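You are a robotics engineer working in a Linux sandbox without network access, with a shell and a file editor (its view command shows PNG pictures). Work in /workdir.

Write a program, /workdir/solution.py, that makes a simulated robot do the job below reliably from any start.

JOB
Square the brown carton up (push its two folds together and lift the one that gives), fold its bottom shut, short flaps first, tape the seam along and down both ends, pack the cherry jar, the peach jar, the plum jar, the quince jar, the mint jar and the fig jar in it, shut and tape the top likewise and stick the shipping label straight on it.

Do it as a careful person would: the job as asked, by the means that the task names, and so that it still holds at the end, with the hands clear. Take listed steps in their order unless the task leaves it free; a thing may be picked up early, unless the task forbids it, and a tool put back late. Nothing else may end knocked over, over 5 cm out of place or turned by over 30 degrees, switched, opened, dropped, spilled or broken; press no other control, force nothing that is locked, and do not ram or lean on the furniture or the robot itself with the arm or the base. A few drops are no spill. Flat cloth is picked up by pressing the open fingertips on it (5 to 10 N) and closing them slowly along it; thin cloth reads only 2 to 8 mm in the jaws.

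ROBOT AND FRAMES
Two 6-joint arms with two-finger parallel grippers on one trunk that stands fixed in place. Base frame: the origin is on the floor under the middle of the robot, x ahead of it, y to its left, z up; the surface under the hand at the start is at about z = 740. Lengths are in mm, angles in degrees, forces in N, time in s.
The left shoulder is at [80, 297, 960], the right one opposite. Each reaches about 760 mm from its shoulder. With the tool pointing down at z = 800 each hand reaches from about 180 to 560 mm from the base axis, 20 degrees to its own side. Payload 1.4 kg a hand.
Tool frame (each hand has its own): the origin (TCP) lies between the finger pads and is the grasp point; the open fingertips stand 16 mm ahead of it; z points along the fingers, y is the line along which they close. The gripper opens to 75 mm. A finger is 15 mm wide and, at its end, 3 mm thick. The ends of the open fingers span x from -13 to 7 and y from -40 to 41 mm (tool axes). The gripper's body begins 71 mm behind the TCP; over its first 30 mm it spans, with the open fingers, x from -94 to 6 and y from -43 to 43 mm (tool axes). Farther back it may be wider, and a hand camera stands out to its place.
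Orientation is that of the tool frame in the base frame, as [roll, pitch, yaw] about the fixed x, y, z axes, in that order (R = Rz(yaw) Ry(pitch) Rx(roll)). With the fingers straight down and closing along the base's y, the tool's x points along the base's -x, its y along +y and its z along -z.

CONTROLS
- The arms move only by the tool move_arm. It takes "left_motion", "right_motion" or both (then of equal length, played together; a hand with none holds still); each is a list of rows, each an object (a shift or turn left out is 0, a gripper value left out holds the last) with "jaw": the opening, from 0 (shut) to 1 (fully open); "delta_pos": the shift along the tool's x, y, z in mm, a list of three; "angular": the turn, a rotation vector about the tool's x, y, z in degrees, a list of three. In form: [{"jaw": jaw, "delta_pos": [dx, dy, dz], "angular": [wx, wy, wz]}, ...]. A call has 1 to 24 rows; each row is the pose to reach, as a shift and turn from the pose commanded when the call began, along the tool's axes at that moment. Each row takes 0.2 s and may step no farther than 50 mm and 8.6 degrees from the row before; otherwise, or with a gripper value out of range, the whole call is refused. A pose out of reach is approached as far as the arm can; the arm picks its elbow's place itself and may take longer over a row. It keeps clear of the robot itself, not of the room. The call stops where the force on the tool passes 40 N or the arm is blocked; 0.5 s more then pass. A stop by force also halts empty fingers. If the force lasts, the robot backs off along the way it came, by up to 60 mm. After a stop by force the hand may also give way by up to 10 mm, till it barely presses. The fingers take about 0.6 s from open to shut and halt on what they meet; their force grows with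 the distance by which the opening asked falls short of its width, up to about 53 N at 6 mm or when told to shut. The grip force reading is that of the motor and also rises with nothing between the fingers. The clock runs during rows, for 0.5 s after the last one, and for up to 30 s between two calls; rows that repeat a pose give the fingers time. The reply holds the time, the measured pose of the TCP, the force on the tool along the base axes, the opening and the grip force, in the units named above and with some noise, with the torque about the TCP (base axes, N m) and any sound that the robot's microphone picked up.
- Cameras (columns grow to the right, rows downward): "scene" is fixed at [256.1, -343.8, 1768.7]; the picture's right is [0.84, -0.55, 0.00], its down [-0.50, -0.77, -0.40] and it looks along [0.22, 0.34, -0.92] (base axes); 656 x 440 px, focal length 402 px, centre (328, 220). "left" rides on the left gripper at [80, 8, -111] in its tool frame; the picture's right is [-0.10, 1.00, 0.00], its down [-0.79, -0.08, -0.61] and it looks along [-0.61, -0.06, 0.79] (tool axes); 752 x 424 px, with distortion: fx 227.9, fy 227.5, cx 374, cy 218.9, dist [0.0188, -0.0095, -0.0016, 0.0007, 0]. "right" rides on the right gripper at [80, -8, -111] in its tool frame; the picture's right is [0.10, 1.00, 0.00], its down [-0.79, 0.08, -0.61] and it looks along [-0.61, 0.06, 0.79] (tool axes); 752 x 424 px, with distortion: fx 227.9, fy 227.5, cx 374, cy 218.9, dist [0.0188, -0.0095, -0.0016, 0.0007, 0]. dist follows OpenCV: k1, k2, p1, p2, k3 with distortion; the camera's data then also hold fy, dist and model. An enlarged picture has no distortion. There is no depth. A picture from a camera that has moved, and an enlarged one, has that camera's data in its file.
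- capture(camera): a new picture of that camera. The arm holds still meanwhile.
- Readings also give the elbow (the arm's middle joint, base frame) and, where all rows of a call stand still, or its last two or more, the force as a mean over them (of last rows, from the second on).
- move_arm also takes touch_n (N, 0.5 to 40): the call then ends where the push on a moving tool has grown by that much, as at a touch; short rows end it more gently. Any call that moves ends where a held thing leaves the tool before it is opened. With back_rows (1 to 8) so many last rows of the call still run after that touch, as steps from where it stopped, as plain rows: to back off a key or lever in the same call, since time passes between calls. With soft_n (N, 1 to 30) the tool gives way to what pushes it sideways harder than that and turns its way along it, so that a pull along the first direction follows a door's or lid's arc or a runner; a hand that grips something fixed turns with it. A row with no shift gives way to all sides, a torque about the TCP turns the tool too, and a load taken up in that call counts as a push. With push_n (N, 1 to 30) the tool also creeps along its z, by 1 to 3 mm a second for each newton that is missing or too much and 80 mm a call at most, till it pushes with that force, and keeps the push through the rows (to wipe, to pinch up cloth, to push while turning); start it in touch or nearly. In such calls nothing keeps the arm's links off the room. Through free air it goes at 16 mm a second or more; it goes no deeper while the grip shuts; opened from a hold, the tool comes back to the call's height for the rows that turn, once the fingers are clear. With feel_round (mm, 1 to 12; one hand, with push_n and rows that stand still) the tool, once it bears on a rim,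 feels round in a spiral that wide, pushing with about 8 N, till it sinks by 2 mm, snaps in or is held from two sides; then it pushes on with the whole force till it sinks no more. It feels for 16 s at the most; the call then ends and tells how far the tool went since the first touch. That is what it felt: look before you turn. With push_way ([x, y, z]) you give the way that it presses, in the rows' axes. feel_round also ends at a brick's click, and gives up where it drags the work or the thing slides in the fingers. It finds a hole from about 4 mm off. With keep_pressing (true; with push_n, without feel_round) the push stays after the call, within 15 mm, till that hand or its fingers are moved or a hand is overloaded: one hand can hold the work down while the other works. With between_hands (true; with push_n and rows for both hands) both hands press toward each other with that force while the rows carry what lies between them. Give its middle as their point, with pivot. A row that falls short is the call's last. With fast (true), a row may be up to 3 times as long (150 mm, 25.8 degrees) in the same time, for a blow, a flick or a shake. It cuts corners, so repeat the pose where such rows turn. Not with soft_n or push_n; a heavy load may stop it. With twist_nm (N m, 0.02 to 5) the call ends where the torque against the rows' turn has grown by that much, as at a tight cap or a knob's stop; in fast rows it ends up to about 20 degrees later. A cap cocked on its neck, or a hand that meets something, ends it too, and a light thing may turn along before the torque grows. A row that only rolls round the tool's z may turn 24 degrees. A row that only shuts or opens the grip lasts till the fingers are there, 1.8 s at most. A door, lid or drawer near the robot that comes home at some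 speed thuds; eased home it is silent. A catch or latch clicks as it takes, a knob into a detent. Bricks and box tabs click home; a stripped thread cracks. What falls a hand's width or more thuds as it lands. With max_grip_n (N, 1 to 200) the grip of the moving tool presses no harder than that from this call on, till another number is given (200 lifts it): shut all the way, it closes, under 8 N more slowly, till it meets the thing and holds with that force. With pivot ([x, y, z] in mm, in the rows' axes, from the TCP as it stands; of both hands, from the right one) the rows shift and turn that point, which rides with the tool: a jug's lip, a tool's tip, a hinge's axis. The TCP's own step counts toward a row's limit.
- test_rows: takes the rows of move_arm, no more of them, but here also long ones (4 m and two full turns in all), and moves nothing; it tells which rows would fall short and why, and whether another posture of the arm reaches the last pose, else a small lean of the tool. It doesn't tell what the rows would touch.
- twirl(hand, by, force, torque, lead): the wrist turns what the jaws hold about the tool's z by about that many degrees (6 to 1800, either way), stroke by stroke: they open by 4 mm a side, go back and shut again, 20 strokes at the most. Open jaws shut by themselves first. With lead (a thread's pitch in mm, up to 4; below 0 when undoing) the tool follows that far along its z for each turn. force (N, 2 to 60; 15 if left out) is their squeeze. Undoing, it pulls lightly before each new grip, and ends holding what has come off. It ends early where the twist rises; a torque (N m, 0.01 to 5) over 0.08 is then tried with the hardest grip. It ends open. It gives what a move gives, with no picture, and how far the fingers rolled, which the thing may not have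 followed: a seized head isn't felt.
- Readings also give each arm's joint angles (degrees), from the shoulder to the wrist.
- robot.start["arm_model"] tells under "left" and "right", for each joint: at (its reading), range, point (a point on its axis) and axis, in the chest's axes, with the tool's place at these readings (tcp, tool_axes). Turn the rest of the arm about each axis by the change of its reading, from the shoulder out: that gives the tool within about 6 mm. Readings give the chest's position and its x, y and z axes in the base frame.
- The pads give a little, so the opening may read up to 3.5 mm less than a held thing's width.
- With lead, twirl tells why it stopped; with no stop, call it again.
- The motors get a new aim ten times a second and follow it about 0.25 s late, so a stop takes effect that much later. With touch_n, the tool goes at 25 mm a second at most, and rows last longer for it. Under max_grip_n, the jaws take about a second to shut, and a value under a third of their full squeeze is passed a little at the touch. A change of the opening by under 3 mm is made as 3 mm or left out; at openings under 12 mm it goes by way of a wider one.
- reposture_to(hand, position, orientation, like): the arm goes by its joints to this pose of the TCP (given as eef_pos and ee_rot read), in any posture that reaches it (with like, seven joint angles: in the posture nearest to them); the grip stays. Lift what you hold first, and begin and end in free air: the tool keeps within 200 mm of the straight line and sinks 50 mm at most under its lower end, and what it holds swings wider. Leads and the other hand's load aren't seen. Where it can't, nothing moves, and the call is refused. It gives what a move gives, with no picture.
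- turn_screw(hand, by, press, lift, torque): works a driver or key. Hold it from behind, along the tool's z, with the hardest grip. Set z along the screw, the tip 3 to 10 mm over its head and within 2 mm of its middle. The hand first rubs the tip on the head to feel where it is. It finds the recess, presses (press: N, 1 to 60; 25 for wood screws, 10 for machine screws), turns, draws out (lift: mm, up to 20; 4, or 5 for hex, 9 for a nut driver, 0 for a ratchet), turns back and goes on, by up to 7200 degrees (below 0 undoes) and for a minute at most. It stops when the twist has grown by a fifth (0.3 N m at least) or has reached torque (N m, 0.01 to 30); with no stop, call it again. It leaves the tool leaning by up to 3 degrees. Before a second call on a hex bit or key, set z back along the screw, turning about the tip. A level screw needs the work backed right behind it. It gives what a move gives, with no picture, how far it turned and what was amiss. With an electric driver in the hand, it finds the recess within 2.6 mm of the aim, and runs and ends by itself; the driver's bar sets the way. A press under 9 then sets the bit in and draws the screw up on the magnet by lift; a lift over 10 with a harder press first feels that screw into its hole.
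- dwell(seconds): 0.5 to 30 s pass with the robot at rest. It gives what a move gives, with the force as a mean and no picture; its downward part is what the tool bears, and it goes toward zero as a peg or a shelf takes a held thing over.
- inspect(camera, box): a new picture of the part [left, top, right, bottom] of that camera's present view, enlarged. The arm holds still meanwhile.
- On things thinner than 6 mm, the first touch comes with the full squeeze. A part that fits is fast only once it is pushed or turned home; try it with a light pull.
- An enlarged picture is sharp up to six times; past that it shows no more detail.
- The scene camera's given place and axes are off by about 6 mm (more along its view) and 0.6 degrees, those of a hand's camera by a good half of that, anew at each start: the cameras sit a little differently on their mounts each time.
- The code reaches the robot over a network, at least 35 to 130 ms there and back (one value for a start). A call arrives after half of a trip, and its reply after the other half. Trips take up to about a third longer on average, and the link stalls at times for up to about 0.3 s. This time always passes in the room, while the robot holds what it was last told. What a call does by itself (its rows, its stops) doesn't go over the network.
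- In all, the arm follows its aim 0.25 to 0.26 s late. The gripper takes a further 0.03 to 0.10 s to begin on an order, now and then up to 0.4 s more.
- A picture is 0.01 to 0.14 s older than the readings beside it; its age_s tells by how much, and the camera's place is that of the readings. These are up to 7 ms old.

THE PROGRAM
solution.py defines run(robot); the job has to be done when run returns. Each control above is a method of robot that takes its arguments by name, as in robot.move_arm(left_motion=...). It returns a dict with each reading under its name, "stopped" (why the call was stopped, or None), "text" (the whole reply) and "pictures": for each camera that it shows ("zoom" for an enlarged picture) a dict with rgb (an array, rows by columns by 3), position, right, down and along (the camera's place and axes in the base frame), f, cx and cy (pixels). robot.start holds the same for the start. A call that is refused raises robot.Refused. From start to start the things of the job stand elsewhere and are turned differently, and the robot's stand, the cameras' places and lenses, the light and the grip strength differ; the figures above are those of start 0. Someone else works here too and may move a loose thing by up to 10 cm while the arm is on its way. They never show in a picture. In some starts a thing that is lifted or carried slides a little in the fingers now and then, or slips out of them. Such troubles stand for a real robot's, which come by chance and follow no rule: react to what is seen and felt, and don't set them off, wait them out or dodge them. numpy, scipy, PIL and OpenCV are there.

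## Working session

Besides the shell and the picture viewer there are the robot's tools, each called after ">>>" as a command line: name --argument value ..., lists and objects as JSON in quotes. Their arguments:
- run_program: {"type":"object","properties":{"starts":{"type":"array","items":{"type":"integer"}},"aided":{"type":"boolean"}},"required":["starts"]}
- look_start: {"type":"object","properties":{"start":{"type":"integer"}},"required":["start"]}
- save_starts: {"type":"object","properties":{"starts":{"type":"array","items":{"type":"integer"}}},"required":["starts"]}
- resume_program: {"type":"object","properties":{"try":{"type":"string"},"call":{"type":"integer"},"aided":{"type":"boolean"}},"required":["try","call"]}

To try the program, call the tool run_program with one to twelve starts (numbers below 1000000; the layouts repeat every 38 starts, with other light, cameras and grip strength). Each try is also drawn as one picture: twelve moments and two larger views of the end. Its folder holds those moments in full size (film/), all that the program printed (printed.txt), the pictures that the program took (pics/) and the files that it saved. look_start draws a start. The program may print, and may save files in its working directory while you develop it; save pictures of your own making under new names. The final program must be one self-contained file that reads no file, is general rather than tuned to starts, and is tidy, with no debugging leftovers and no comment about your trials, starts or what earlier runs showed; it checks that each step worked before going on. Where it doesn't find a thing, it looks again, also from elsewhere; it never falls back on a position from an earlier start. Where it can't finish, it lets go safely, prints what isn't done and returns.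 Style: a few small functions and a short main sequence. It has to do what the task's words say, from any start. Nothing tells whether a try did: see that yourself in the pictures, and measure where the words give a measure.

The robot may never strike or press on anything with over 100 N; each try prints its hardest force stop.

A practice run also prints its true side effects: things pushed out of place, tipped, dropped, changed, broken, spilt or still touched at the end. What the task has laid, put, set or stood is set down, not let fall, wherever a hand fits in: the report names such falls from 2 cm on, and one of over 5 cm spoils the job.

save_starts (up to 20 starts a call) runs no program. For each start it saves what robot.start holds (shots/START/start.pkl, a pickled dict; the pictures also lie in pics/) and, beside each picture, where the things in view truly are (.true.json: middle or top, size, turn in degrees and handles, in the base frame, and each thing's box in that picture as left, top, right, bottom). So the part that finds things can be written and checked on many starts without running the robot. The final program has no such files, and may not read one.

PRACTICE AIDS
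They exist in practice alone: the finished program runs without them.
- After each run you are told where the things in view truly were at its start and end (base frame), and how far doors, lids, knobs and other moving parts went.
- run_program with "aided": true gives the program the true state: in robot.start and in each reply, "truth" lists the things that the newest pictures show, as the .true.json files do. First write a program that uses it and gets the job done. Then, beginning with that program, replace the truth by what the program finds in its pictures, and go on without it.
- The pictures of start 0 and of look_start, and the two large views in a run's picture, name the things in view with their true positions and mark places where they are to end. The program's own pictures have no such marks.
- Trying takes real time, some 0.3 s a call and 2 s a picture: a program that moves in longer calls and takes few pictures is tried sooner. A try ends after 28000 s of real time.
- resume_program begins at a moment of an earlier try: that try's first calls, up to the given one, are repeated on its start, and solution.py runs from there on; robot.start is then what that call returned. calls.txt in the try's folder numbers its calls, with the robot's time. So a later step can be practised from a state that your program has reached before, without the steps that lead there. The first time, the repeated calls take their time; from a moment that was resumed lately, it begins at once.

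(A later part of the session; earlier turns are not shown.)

```bash
cd /workdir/src; cat geo.py arms.py
```

```text
"""Erects, packs, tapes and labels a carton. Millimetres, degrees and newtons; poses are 4 x 4 matrices in the base frame."""
from contextlib import suppress

import cv2
import numpy as np
from numpy.linalg import inv, norm
from scipy.linalg import block_diag
from scipy.ndimage import gaussian_filter1d
from scipy.optimize import linear_sum_assignment
from scipy.spatial.transform import Rotation

TABLE = 740.0
LEFT, RIGHT = SIDES = ('left', 'right')
BOTH = 'both'
SIGN = {LEFT: 1, RIGHT: -1}
SHOULDER = {side: np.array([60, 300 * k, 960]) for side, k in SIGN.items()}
X, Y, Z = np.eye(3)
DOWN = np.diag([-1.0, 1.0, -1.0])


class Trouble(Exception):
    """A step did not go as meant."""


# ---------------------------------------------------------------- geometry

def vec(*v):
    return np.array(v, float)


def unit(v):
    return np.asarray(v, float) / norm(v, axis=-1, keepdims=True)


def sincos(deg):
    return np.sin(np.radians(deg)), np.cos(np.radians(deg))


def bearing(v):
    return np.degrees(np.arctan2(v[1], v[0]))


def wrapped(deg, period=360):
    return (deg + period / 2) % period - period / 2


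def turn(w):
    return cv2.Rodrigues(np.radians(np.asarray(w, float)))[0]


def rot(axis, deg):
    return turn(unit(axis) * deg)


def rotvec(R):
    return np.degrees(Rotation.from_matrix(R).as_rotvec())


def frame(z, x):
    """Axes with the third along z and the first as near to x as can be."""
    z = unit(z)
    x = unit(x - np.dot(x, z) * z)
    return np.column_stack([x, np.cross(z, x), z])


def pose(p, R=np.eye(3)):
    T = np.eye(4)
    T[:3, :3], T[:3, 3] = R, p
    return T


def placed(x, y, yaw, z=TABLE):
    return pose((x, y, z), rot(Z, yaw))


def held(p, R, spot=(0, 0, 16)):
    """The pose with axes R that brings this spot of the tool (by default its tip) to p."""
    return pose(p - R @ vec(*spot), R)


def touching(p, R):
    """The pose with axes R in which the shut fingertips just touch a level face at p."""
    return raised(held(p, R), 3 * abs(R[2, 1]) + max(-7 * R[2, 0], 11 * R[2, 0]))


def at(T, p):
    return np.asarray(p, float) @ np.swapaxes(T[..., :3, :3], -1, -2) + (T[:3, 3] if T.ndim == 2 else T[..., None, :3, 3])


def raised(T, height):
    return pose(T[:3, 3] + height * Z, T[:3, :3])


def nudged(T, twist):
    return pose(T[:3, 3] + twist[:3], turn(twist[3:]) @ T[:3, :3])


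def gap(A, B):
    """The shift and turn that take pose A to pose B."""
    return np.r_[B[:3, 3] - A[:3, 3], rotvec(B[:3, :3] @ A[:3, :3].T)]


def between(A, B, share):
    return nudged(A, share * gap(A, B))


def grid(*axes):
    return np.stack(np.meshgrid(*axes, indexing='ij'), -1).reshape(-1, len(axes)).astype(float)


# ---------------------------------------------------------------- the arms' build

LIMITS = np.array([[-148, 148], [-88, 118], [2, 175], [-88, 88], [2, 178], [-118, 118]], float)
WRIST, LENS = vec(-44, 0, -166.3), vec(80, 0, -111)
STIFFNESS = vec(5.3, 4.6, 4.6, 0.29, 0.27, 0.18)
FRICTION = vec(0.06, 0.25, 0.15, 0.9, 0.85, 1.0)
BACKLASH = vec(0.16, 0.08, 0.05, 0.45, 0.43, 0.53)
# An arm's hidden faults: joint zeros, sag under gravity, mounting, link lengths, camera mount.
FAULT_MEAN = vec(0, 0, -.4, 0, .2, 0, .04, .07, .6, .35, *[0] * 5, -.5, -.8, 0, 0, 0, 1, 0, 0, 0)
FAULT_SPREAD = vec(.8, .8, 1, 2.2, 1.4, 2.8, .05, .12, .35, .3, 5, 4, 3, .3, .3, 1.6, 1.6, 1.5, 3.4, 2.6, 3.6, .35, .3, .3)


def chain(side, q):
    """Joint places, joint axes and the tool's pose at the six joint angles q."""
    s = SIGN[side]
    places = [vec(x, 300 * s, z) for x, z in ((60, 919), (80, 960), (80, 1224), (325, 1284), (325, 1210), (325, 1175))]
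    T, P, A = np.eye(4), [], []
    for p, a, deg in zip(places, (-s * Z, Y, Y, Y, s * X, s * Z), q - vec(0, 0, 90, 90, 90, 0)):
        P.append(at(T, p))
        A.append(T[:3, :3] @ a)
        T = T @ held(p, turn(a * deg), p)
    return np.array(P), np.array(A), T @ pose((281, 300 * s, 1043.7), DOWN)


def joints(side, T):
    """The joint angles that put the tool at T (one pose or many); the elbow's passes its end where T is too far."""
    s, R, upper, fore = SIGN[side], T[..., :3, :3], 264, np.hypot(245, 60)
    w = T[..., :3, 3] + R @ WRIST - SHOULDER[side]
    swing = np.arctan2(w[..., 1], w[..., 0])
    c, n = np.cos(swing), np.sin(swing)
    z, x, w = [(c * v[..., 0] + n * v[..., 1], c * v[..., 1] - n * v[..., 0], v[..., 2]) for v in (R[..., 2], R[..., 0], w)]
    pitch, lean = np.arctan2(-z[0], -z[2]), np.arcsin(np.clip(z[1], -1, 1))
    c, n = np.cos(pitch), np.sin(pitch)
    out, up = w[0] + 74 * n - 20, w[2] + 74 * c
    stretch = (out ** 2 + up ** 2 - upper ** 2 - fore ** 2) / (2 * upper * fore)
    bend = np.arccos(np.clip(stretch, -1, 0.997))
    shoulder = np.arctan2(out, up) - np.arctan2(fore * np.sin(bend), upper + fore * np.cos(bend))
    elbow = bend + np.arctan2(60, 245)
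    roll = np.arctan2(-np.sin(lean) * (n * x[0] + c * x[2]) - np.cos(lean) * x[1], n * x[2] - c * x[0])
    wrist = wrapped(pitch - shoulder - elbow + np.pi, 2 * np.pi)
    return np.degrees(np.stack([-s * swing, shoulder, elbow - np.maximum(stretch - 0.997, 0), wrist, np.pi / 2 + s * lean, s * roll], -1))


def margin(side, T):
    """About how many degrees the arm has to spare at T, before a joint's end, full stretch or the trunk."""
    q = joints(side, T)
    ends = np.minimum(q - LIMITS[:, 0], LIMITS[:, 1] - q).min(-1)
    stretch = 516 * (1 - sincos((q[..., 2] - 13.8) / 2)[1]) + 3 * np.minimum(q[..., 2] - 18.2, 0)
    parts = at(T, [WRIST, LENS + (5, 0, -16)])
    trunk = np.maximum(parts[..., 0] - 187, parts[..., 2] - (975, 960)).min(-1)
    return np.minimum(np.minimum(ends, (stretch - 3) / 2.2), trunk / 3)


def faults(side, q):
    """How each fault shifts and turns the tool (6 x 24); the first six are the joints' own turns."""
    P, A, T = chain(side, q)

    def spin(axis, centre):
        return np.r_[np.radians(np.cross(axis, T[:3, 3] - centre)), axis]

    def slide(axis):
        return np.r_[axis, 0, 0, 0]

    masses = [(1.45, (P[1] + P[2]) / 2), (1.0, (P[2] + P[3]) / 2), (0.45, 0.3 * P[3] + 0.7 * P[4]), (0.4, P[5]), (0.7, at(T, (-35, 0, -90)))]
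    turns = [spin(a, c) for a, c in zip(A, P)]
    sags = [turns[j] * sum(A[j] @ np.cross(c - P[j], -0.00981 * m * Z) for m, c in masses[j - 1:]) for j in (1, 2, 3, 4)]
    mounting = [slide(a) for a in (X, Y, Z)] + [spin(a, P[0]) for a in (X, Y)]
    lengths = [slide(unit(P[j + 1] - P[j])) for j in (1, 2, 3)]
    camera = [slide(a) for a in T[:3, :3].T] + [spin(a, at(T, LENS)) for a in T[:3, :3].T]
    return np.array(turns + sags + mounting + lengths + camera).T


def gaze(target, azimuth, dip, spin=0, distance=380):
    """The tool's pose from which its camera sees the target clear of the fingers, looking along azimuth and down by dip."""
    R = rot(Z, azimuth) @ rot(Y, dip - 90) @ DOWN @ rot(Z, spin)
    return held(target - distance * R[:, 2], R @ rot(Y, 15), LENS)


# ---------------------------------------------------------------- moving the arms

class Arm:
    """One arm: what it was last told, what it bears, and how its true pose differs from its readings."""

    def __init__(self, side, reply):
        self.side, self.fault, self.jaw, self.fingers = side, FAULT_MEAN, 75.0, pose((0, 1.8 * SIGN[side], -1))
        self.unload()
        self.read(reply)
        self.told = self.reading
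        self.relax()

    def unload(self):
        self.thing, self.grip, self.load = None, None, np.zeros((0, 3))
        self.spot, self.weight, self.centre = vec(0, 0, 12), 0.0, np.zeros(3)

    def read(self, reply):
        s = self.side
        self.reading = pose(reply[s + '_eef_pos'], Rotation.from_euler('xyz', reply[s + '_ee_rot'], degrees=True).as_matrix())
        self.angles, self.width = np.delete(reply[s + '_joint angles'], 2), reply[s + '_grip_width']

    def relax(self):
        self.goal, self.q, self.drift, self.push = self.true(), self.angles, np.zeros(6), np.zeros(3)

    def learn(self, fault):
        self.goal = nudged(self.goal, faults(self.side, self.angles)[:, :18] @ (fault - self.fault)[:18])
        self.fault = fault

    def lag(self):
        return joints(self.side, self.told) - self.angles

    def slack(self):
        return -BACKLASH * np.clip(self.lag() / FRICTION, -1, 1)

    def true(self):
        F = faults(self.side, self.angles)
        return nudged(self.reading, F[:, :18] @ self.fault[:18] + F[:, :6] @ self.slack()) @ self.fingers

    def behind(self):
        """How far the working spot of the tool falls short of its goal."""
        return at(self.goal, self.spot) - at(self.true(), self.spot)

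    def give(self, q, spot):
        """Degrees that each joint gives way for a newton at this spot of the tool."""
        P, A, T = chain(self.side, q)
        return np.cross(A, at(T, spot) - P) / 1000 / STIFFNESS[:, None]

    def sag(self, q):
        return self.weight * self.give(q, self.centre)[:, 2]

    def force(self):
        """The force with which the working spot pushes, from how far the joints give way."""
        doubt = FRICTION + 0.25
        return np.linalg.lstsq(self.give(self.angles, self.spot) / doubt[:, None], (self.lag() - self.sag(self.angles)) / doubt, rcond=None)[0]

    def order(self, T, push):
        """The pose to command so that the tool, coming along its path and pushing, truly gets to T."""
        q = self.q
        for _ in range(2):
            q = joints(self.side, nudged(T @ inv(self.fingers), -faults(self.side, q)[:, :18] @ self.fault[:18]))
        self.drift, self.q = np.clip(self.drift + (q - self.q) / 0.3, -1, 1), q
        q = q + 0.9 * self.drift * (FRICTION + BACKLASH) + self.give(q, self.spot) @ push + self.sag(q)
        return chain(self.side, np.clip(q, np.maximum(LIMITS[:, 0] + 0.5, (-180, -180, 18.2, -180, 0, -180)), LIMITS[:, 1] - 0.5))[2]


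class Rig:
    """Both arms, driven by true poses."""

    def __init__(self, robot):
        self.robot, self.heard = robot, ''
        self.arm = {s: Arm(s, robot.start) for s in SIDES}

    def call(self, name, **args):
        reply = getattr(self.robot, name)(**args)
        self.heard += reply['text'].partition('heard:')[2].partition('\n')[0]
        if 'left_eef_pos' in reply:
            for arm in self.arm.values():
                arm.read(reply)
        return reply

    def goal(self, side):
        return self.arm[side].goal

    def settle(self, side):
        """Makes the commanded pose known again: it is where the hand is."""
        T = self.arm[side].told = self.arm[side].reading
        with suppress(self.robot.Refused):
            self.call('reposture_to', hand=side, position=T[:3, 3].tolist(), orientation=Rotation.from_matrix(T[:3, :3]).as_euler('xyz', degrees=True).tolist())

    def rows(self, paths, pushes, step):
        """Cuts the hands' paths into rows; each holds the hands' goals and the poses to command for them."""
        legs = max(map(len, paths.values()))
        paths = {s: [self.goal(s)] + path + path[-1:] * (legs - len(path)) for s, path in paths.items()}

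        def pieces(starts, ends, shift, swing):
            gaps = np.array([gap(starts[s], ends[s]) for s in paths])
            count = int(max(norm(gaps[:, :3], axis=1).max() / shift, norm(gaps[:, 3:], axis=1).max() / swing) - 1e-6) + 1
            return [(k / count, {s: between(starts[s], ends[s], k / count) for s in paths}) for k in range(1, count + 1)]

        last, rows = {s: self.arm[s].told for s in paths}, []
        ramps = {s: np.array([self.arm[s].push @ path[0][:3, :3], pushes[s] @ path[-1][:3, :3]]) for s, path in paths.items()}
        for leg in range(legs):
            for share, goals in pieces({s: p[leg] for s, p in paths.items()}, {s: p[leg + 1] for s, p in paths.items()}, step, np.clip(step / 5, 4, 7.5)):
                share = (leg + share) / legs
                orders = {s: self.arm[s].order(goals[s], goals[s][:3, :3] @ ((1 - share, share) @ ramps[s])) for s in paths}
                rows += [(goals, part) for _, part in pieces(last, orders, 49, 8.4)]
                last = orders
        return rows

    def move(self, paths, step=30.0, jaw=None, push=None, hold=0, **options):
        """Plays the hands' paths together, step mm a row, ending with these jaw openings and pushes."""
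        paths = {s: [path] if isinstance(path, np.ndarray) else list(path) for s, path in paths.items()}
        pushes = {s: np.asarray((push or {}).get(s, self.arm[s].push), float) for s in paths}
        for s, width in (jaw or {}).items():
            self.arm[s].jaw = float(np.clip(width, 0, 75))
        rows = self.rows(paths, pushes, step)
        rows += rows[-1:] * hold
        for first in range(0, len(rows), 24):
            part = rows[first:first + 24]
            motion = {s + '_motion': [{'jaw': self.arm[s].jaw / 75, 'delta_pos': D[:3, 3].tolist(), 'angular': rotvec(D[:3, :3]).tolist()}
                                      for D in (inv(self.arm[s].told) @ orders[s] for _, orders in part)] for s in paths}
            reply = self.call('move_arm', **motion, **options)
            for s in paths:
                self.arm[s].goal, self.arm[s].told, self.arm[s].push = part[-1][0][s], part[-1][1][s], pushes[s]
            self.check(reply, list(paths))

    def check(self, reply, moved):
        """A stop by force or by a slip is a trouble, and so is a pose that a hand has stayed well short of."""
        blocked = 'blocked' in (reply['stopped'] or '')
        short = [s for s in moved if blocked or f'{s} hand out of reach' in reply['text']]
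        trouble = not blocked and reply['stopped'] or any(norm(self.arm[s].behind()) > 15 for s in short) and 'a pose was not reached'
        for s in SIDES if trouble else moved if short else ():
            self.settle(s)
        if trouble:
            for arm in self.arm.values():
                arm.relax()
            raise Trouble(trouble)

    def go(self, side, *path, jaw=None, push=None, **options):
        self.move({side: path or [self.goal(side)]}, jaw=None if jaw is None else {side: jaw}, push=None if push is None else {side: push}, **options)

    def press(self, paths, pushes, step=6):
        """Brings the tools into touch, and only then builds up their pushes."""
        self.move(paths, step)
        self.move({s: [self.goal(s)] * 3 for s in pushes}, push=pushes)

    def touch_down(self, side, T, heights):
        """Lowers the tool through these heights over T until something bears it. Returns how far above T that is."""
        for height in heights:
            self.go(side, raised(T, height), step=3)
            if self.arm[side].behind()[2] < -3.5 or self.arm[side].force()[2] < -9:
                break
        return height - self.arm[side].behind()[2]

    def lift(self, height, *sides):
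        """Takes the tools' pushes off, and only then lifts them."""
        self.move({s: [self.goal(s)] * 2 for s in sides}, push=dict.fromkeys(sides, 0 * Z))
        self.move({s: raised(self.goal(s), height) for s in sides}, step=15)

    def grip(self, side, width, **options):
        self.go(side, jaw=width, hold=3, **options)
        return self.arm[side].width


def sweep(side, A, B, count=None):
    """A way from A to B on which the joints turn evenly."""
    a, b = joints(side, A), joints(side, B)
    count = count or int(max(np.abs(b - a).max() / 6, norm(gap(A, B)[:3]) / 35, norm(gap(A, B)[3:]) / 6.5)) + 1
    return [chain(side, a + (b - a) * k / count)[2] for k in range(1, count)] + [B]
```

```bash
cd /workdir/src; cat room.py fetch.py
```

```text
# ---------------------------------------------------------------- the room

def likeliest(views, thing, shifts, offsets):
    """The state among these shifts that lays the thing's rim best on the views, and how well it does."""
    borne, shown = contrast(views, thing, moves_about(vec(*thing.state[:2], 0), shifts * (1, 1, 0), shifts * Z), offsets)
    score = borne / (shown + shown.max() / 8 + 1)
    return thing.state + shifts[score.argmax()], score.max()


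def pinpoint(views, thing):
    """Fits the thing, whose state is nearly right, to the views that show it well. Returns the best support."""
    n, best = len(thing.state), 0.0
    doubt = np.diag(np.r_[thing.spread(), np.zeros(48)] ** 2)
    for view in views:
        x, after, support = refine(view, thing, doubt)
        if support > 0.5:
            thing.state, doubt = thing.state + x[:n], after
        best = max(best, support)
    return best


def refind(views, thing, wide=False):
    """Fits a known thing anew, where it was, moved off by a hand's width or, if wide, more. Returns its support, or 0 if it is not seen."""
    before, fits = thing.state, []
    for radius, swing, step in ((12, 6, 4), (120, thing.swing, 8), (240, 90, 13))[:2 + wide]:
        thing.state = before + np.r_[search(views, thing, radius, swing, step), np.zeros(len(before) - 3)]
        fits.append((pinpoint(views, thing), thing.state))
        if fits[-1][0] > 0.8:
            break
    support, thing.state = max(fits + [(0.6, before)], key=lambda fit: fit[0])
    return support * (support > 0.6)


def lid_scores(views, spots):
    """How much a pale lid with a golden rim all round seems to lie over each spot."""
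    ring, tops = disc(0, 0, 0, 1), np.column_stack([spots, np.full(len(spots), TABLE + LID)])
    borne = shown = 0
    for view in views:
        ray = view.camera()[:3, 3] - tops
        (inner, seen), (rim, also) = [view.sample(view.rgb, tops[:, None] + r * ring) for r in (11, 21)]
        signs = np.clip([(inner[..., 2] - rim[..., 2]) / (inner[..., 2] + rim[..., 2] + 20) / 0.18,
                         (rim[..., 0] - rim[..., 2]) / (rim.sum(-1) + 20) / 0.1 + 0.9,
                         (inner.min(-1) / (inner.max(-1) + 20) - 0.4) / 0.12], -1, 1).min(0)
        weight = (500 * ray[:, 2] / norm(ray, axis=1) ** 2) ** 2 * (seen & also).all(1)
        borne, shown = borne + weight * (signs.mean(1) - 0.7 * signs.std(1)), shown + weight
    return borne / (shown + 0.5)


class Room:
    """The table and what is known to stand on it."""
    SPOTS = grid(np.arange(150, 850, 5), np.arange(-700, 700, 5))

    def __init__(self):
        self.carton = self.gun = self.gun_home = self.gun_park = self.label = self.board = self.rim = None
        self.jars, self.packed, self.lifted, self.kept = [], [], [], []

    def things(self):
        return [thing for thing in (self.carton, self.gun, self.label, self.board, *self.jars) if thing and thing not in self.lifted]

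    def clearance(self, points, but=(), radii=0):
        """How far each set of points, or balls, keeps from all things but these."""
        return np.min([(distance(points, *part) - radii).min(-1) for thing in self.things() if thing not in but for part in thing.solids()], 0)

    def inland(self, points):
        """How far each point lies inside the table's edge."""
        along = unit(np.roll(self.rim, -1, 0) - self.rim)
        d = points[..., None, :2] - self.rim
        return (along[:, 0] * d[..., 1] - along[:, 1] * d[..., 0]).min(-1)

    def vacant(self, points):
        """How far each point lies inside the table's edge and off what is kept free."""
        return np.min([self.inland(points), *[distance(points, *part) - 40 for part in self.kept]], 0)

    def find_table(self, views):
        samples = [view.sample(tint(view, 'teal'), np.column_stack([self.SPOTS, np.full(len(self.SPOTS), TABLE)])) for view in views]
        teal, seen = sum((shade > 0) & seen for shade, seen in samples), sum(seen for _, seen in samples)
        top = cv2.morphologyEx(((teal > 0.75 * seen) & (teal > 0)).reshape(140, -1).astype(np.uint8), cv2.MORPH_OPEN, np.ones((5, 5)))
        self.rim = cv2.approxPolyDP(cv2.convexHull(self.SPOTS[top.ravel() > 0].astype('f4')), 5, True)[:, 0].astype(float)

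    def find_fixtures(self, views):
        """Looks for those of the gun, the label and the sheet that are not yet found."""
        def found(thing, bounds, steps, offsets):
            thing.state, score = likeliest(views, thing, spread(bounds, steps), offsets)
            return thing if score > 0.28 and pinpoint(views, thing) > 0.7 else None

        self.board = self.board or found(Board((680, 0, 0)), (220, 300, 40), (14, 20, 5), (12, 25))
        self.label = self.label or found(Label((550, 0, 0)), (290, 640, 60), (13, 13, 15), (7, 14))
        self.gun = self.gun or found(Gun(likeliest(views, Hub((450, 0, 0)), spread((320, 650, 0), (8, 8, 1)), (6, 10))[0]), (8, 8, 180), (4, 4, 2), (5, 9))

    def likeliest_lid(self, views, spots, but=()):
        """The free one of these spots over which the views best show a lid, and how well they do."""
        spots = spots[(self.inland(spots) > 10) & (self.clearance(np.column_stack([spots, np.full(len(spots), TABLE + 5)])[:, None], but) > 15)]
        if not len(spots):
            return None, 0
        spots = spots[lid_scores(views, spots).argmax()] + spread((5, 5), (1, 1))
        scores = lid_scores(views, spots)
        return spots[scores >= scores.max() - 0.1].mean(0), scores.max()

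    def find_jars(self, views, count):
        while len(self.jars) < count:
            spot, score = self.likeliest_lid(views, self.SPOTS)
            if score < 0.22:
                break
            self.jars.append(Jar((*spot, 0)))

    def renew(self, views, thing, hidden_stays=False):
        """Finds a known thing anew; returns whether the views show it. With hidden_stays, a jar whose place is hidden is not sought elsewhere."""
        if thing not in self.jars:
            return refind(views, thing)
        for radius, least in ((12, 0.25), (140, 0.4)):
            spot, score = self.likeliest_lid(views, thing.state[:2] + spread((radius, radius), (3, 3)), [thing])
            if score > least:
                thing.state = vec(*spot, thing.state[2])
                return True
            if score > -0.05 and radius == 12 and hidden_stays:
                break
        return False


# ---------------------------------------------------------------- picking up and putting down

def locate(cell, side, thing):
    """Finds a thing anew from where the hand is, else from elsewhere."""
    for distance in (None, 330, 420):
        view = cell.look(side, vec(*thing.state[:2], TABLE + 40), distance) if distance else cell.view(side)
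        if cell.room.renew([view], thing):
            return
    raise Trouble(f'the {thing.name} was not found')


def take(cell, side, thing, choose):
    """Picks a thing up with the grip that choose gives for its present place. Returns the tool's pose in the thing's frame."""
    arm = cell.arm[side]
    for _ in range(4):
        T = choose()
        cell.travel(side, raised(T, 70), jaw=thing.opening)
        grip = inv(thing.pose()) @ T
        locate(cell, side, thing)
        if norm(gap(cell.goal(side), raised(thing.pose() @ grip, 70))[:3]) < 12:
            T = thing.pose() @ grip
            cell.go(side, raised(T, 40), T, step=14, hold=1)
            grip = grip @ nudged(np.eye(4), gap(np.eye(4), inv(T) @ arm.true()) * (1, 0, 1, 0, 1, 0))
            if abs(cell.grip(side, 0) - thing.width) > 6:
                raise Trouble(f'the {thing.name} is not in the fingers')
            cell.load(side, thing, grip)
            cell.go(side, raised(T, 12), step=8)
            return grip
    raise Trouble(f'the {thing.name} does not keep still')


def check_gun(cell):
    """Finds out how the gun has shifted in the fingers. Returns whether it could be seen."""
    arm, view = cell.arm[RIGHT], cell.view(RIGHT)
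    gun, states = HeldGun(arm.true(), arm.grip), spread((20, 0, 0, 36), (2, 1, 1, 2))
    borne, shown = contrast([view], gun, np.array([gun.pose(state) for state in states]) @ inv(gun.pose()), (2, 4))
    gun.state = states[(borne / (shown + 20)).argmax()]
    change, _, support = refine(view, gun, np.diag(np.r_[5, 3, 2, 6, np.zeros(48)] ** 2), reaches=(14, 10, 6, 4, 3, 2, 2))
    cell.fit = gun.state + change[:4], support
    if support > 0.6:
        cell.room.lifted.remove(arm.thing)
        cell.load(RIGHT, arm.thing, inv(gun.pose(gun.state + change[:4])) @ gun.tool)
    return support > 0.6


def put(cell, side, place):
    """Sets what the hand holds down at this x, y and yaw."""
    arm = cell.arm[side]
    cell.travel(side, raised(placed(*place) @ arm.grip, 70))
    if arm.thing is cell.room.gun:
        check_gun(cell)
    T = placed(*place) @ arm.grip
    if isinstance(arm.thing, Jar) and cell.touch_down(side, T, (62, 56, 50)) > 56:
        raise Trouble('something stands where the jar is to go')
    cell.go(side, raised(T, 12), step=10)
    cell.go(side, raised(T, -1), step=5, hold=1)
    cell.release(side, place, arm.thing.opening)
    cell.go(side, raised(T, 70), step=18)


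def follow_jars(cell, side):
    """Looks whether the jars on the table are still where they are thought to be."""
    jars = [jar for jar in cell.room.jars if jar not in cell.room.lifted]
    if jars:
        views = [cell.look(side, vec(*np.mean([jar.state[:2] for jar in jars], 0), TABLE + 40), 380)]
        for jar in jars:
            cell.room.renew(views, jar, True)


def jar_grips(side, spot, leans):
    azimuth = bearing(spot[:2] - SHOULDER[side][:2])
    ways = [(lean, yaw) for lean in leans for yaw in (range(-105, 106, 15) if lean == 0 else (-25, 0, 25))]
    return [pose((*spot[:2], TABLE + 55 - lean / 8), rot(Z, azimuth + yaw) @ rot(Y, -lean) @ DOWN) for lean, yaw in ways], np.array(ways)


def jar_grip(cell, side, jar, leans=(0, 15, 30, 40, 50, 57, 64)):
    """The best grip on a jar, upright if that can be, and its ease."""
    grips, ways = jar_grips(side, jar.state, leans)
    best, ease = cell.easiest(side, [[T, raised(T, 70)] for T in grips], [jar], 68, ways[:, 0] / 10 + np.abs(ways[:, 1]) / 100, 9)
    return grips[best], ease


def astray(spots, spare=0):
    """How far jars at these spots are from the store left of the work, where the left hand can take them from above."""
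    reach = norm(spots[..., :2] - SHOULDER[LEFT][:2], axis=-1)
    return np.maximum(315 + 2 * spare - spots[..., 1], 0) / 3 + np.maximum(reach + spare - 445, 0)


def store_jar(cell, side):
    """Sets the jar in this hand down in the store, or as far toward it as the hand can."""
    jar, grip = cell.arm[side].thing, cell.arm[side].grip
    spots = grid(np.arange(240, 640, 15), np.arange(-100, 600 if side == LEFT else 140, 15), range(-75, 76, 15))
    spots[:, 2] -= bearing(grip[:3, 1]) - 90
    spots[:, 2] += bearing((spots - SHOULDER[side]).T)
    costs = astray(spots, 15) / 8 - np.minimum(spots[:, 1], 540) / 150 - spots[:, 0] / 300
    place, ease = cell.best_place(spots, TABLE, [(side, grip), (side, raised(grip, 70))], np.vstack([disc(0, 0, 30, 27), 30 * Z]), [jar], disc(0, 0, 0, 25), costs, 68, 9)
    put(cell, side, place if ease > 2 else jar.state)
    jar.moves += 1


def clear_jars(cell):
    """Stores the jars that stand in the way of the work or too far off to be packed."""
    while True:
        strays = [jar for jar in cell.room.jars if jar.moves < 3 and (astray(jar.state) > 0 or jar_grip(cell, LEFT, jar, (0,))[1] < 1)]
        eases = {(side, jar): min(jar_grip(cell, side, jar)[1], 7) - 5 * (side == RIGHT) - 3 * jar.moves + astray(jar.state) / 500 for side in SIDES for jar in strays}
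        if not eases:
            return
        side, jar = max(eases, key=eases.get)
        cell.rest(OTHER[side])
        take(cell, side, jar, lambda: jar_grip(cell, side, jar)[0])
        store_jar(cell, side)


# The gun is moved with the hand's camera toward its butt, but can only be worked with the camera toward its roller.
CARRY_GRIPS = [pose((-120 + 0.9 * lean, -27, 23), rot(Y, -lean) @ DOWN) for lean in (30, 20, 10, 0)]
WORK_GRIP = pose((-75.5, -27, 25), rot(Y, -25) @ DOWN @ rot(Z, 180))


def take_gun(cell, grips, *places):
    """Takes the gun by the one of these grips that best suits where it lies and these other places."""
    gun = cell.room.gun

    def choose():
        options = [[raised(G @ grip, h) for G in (gun.pose(), *places) for h in (0, 70)] for grip in grips]
        return options[cell.easiest(RIGHT, options, [gun, cell.room.gun_home], 55, np.arange(len(grips)) / 2, 8)[0]][0]

    return take(cell, RIGHT, gun, choose)


def gun_park(cell, grips):
    """A place for the gun off to the right that suits these grips and the working grip."""
    gun, spots = cell.room.gun, grid(np.arange(200, 620, 15), np.arange(-660, -150, 15), range(-180, 180, 10))
    costs = np.maximum(at(frames(spots), gun.outline())[..., 1].max(1) + 400, 0) / 15
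    needs = [(RIGHT, raised(grip, h)) for grip in grips + [WORK_GRIP] for h in (0, 70)]
    return cell.best_place(spots, TABLE, needs, gun.outline(), [gun], disc(0, 0, 0, 60), costs, 55, 12)[0]


def park_gun(cell):
    """Lays the gun out of the way, turned so that it can be taken for work."""
    grip = take_gun(cell, CARRY_GRIPS)
    cell.room.gun_park = gun_park(cell, [grip])
    put(cell, RIGHT, cell.room.gun_park)
    cell.rest(RIGHT)


def return_gun(cell):
    home = cell.room.gun_home
    take_gun(cell, CARRY_GRIPS, home.pose())
    put(cell, RIGHT, home.state)
    cell.rest()
```

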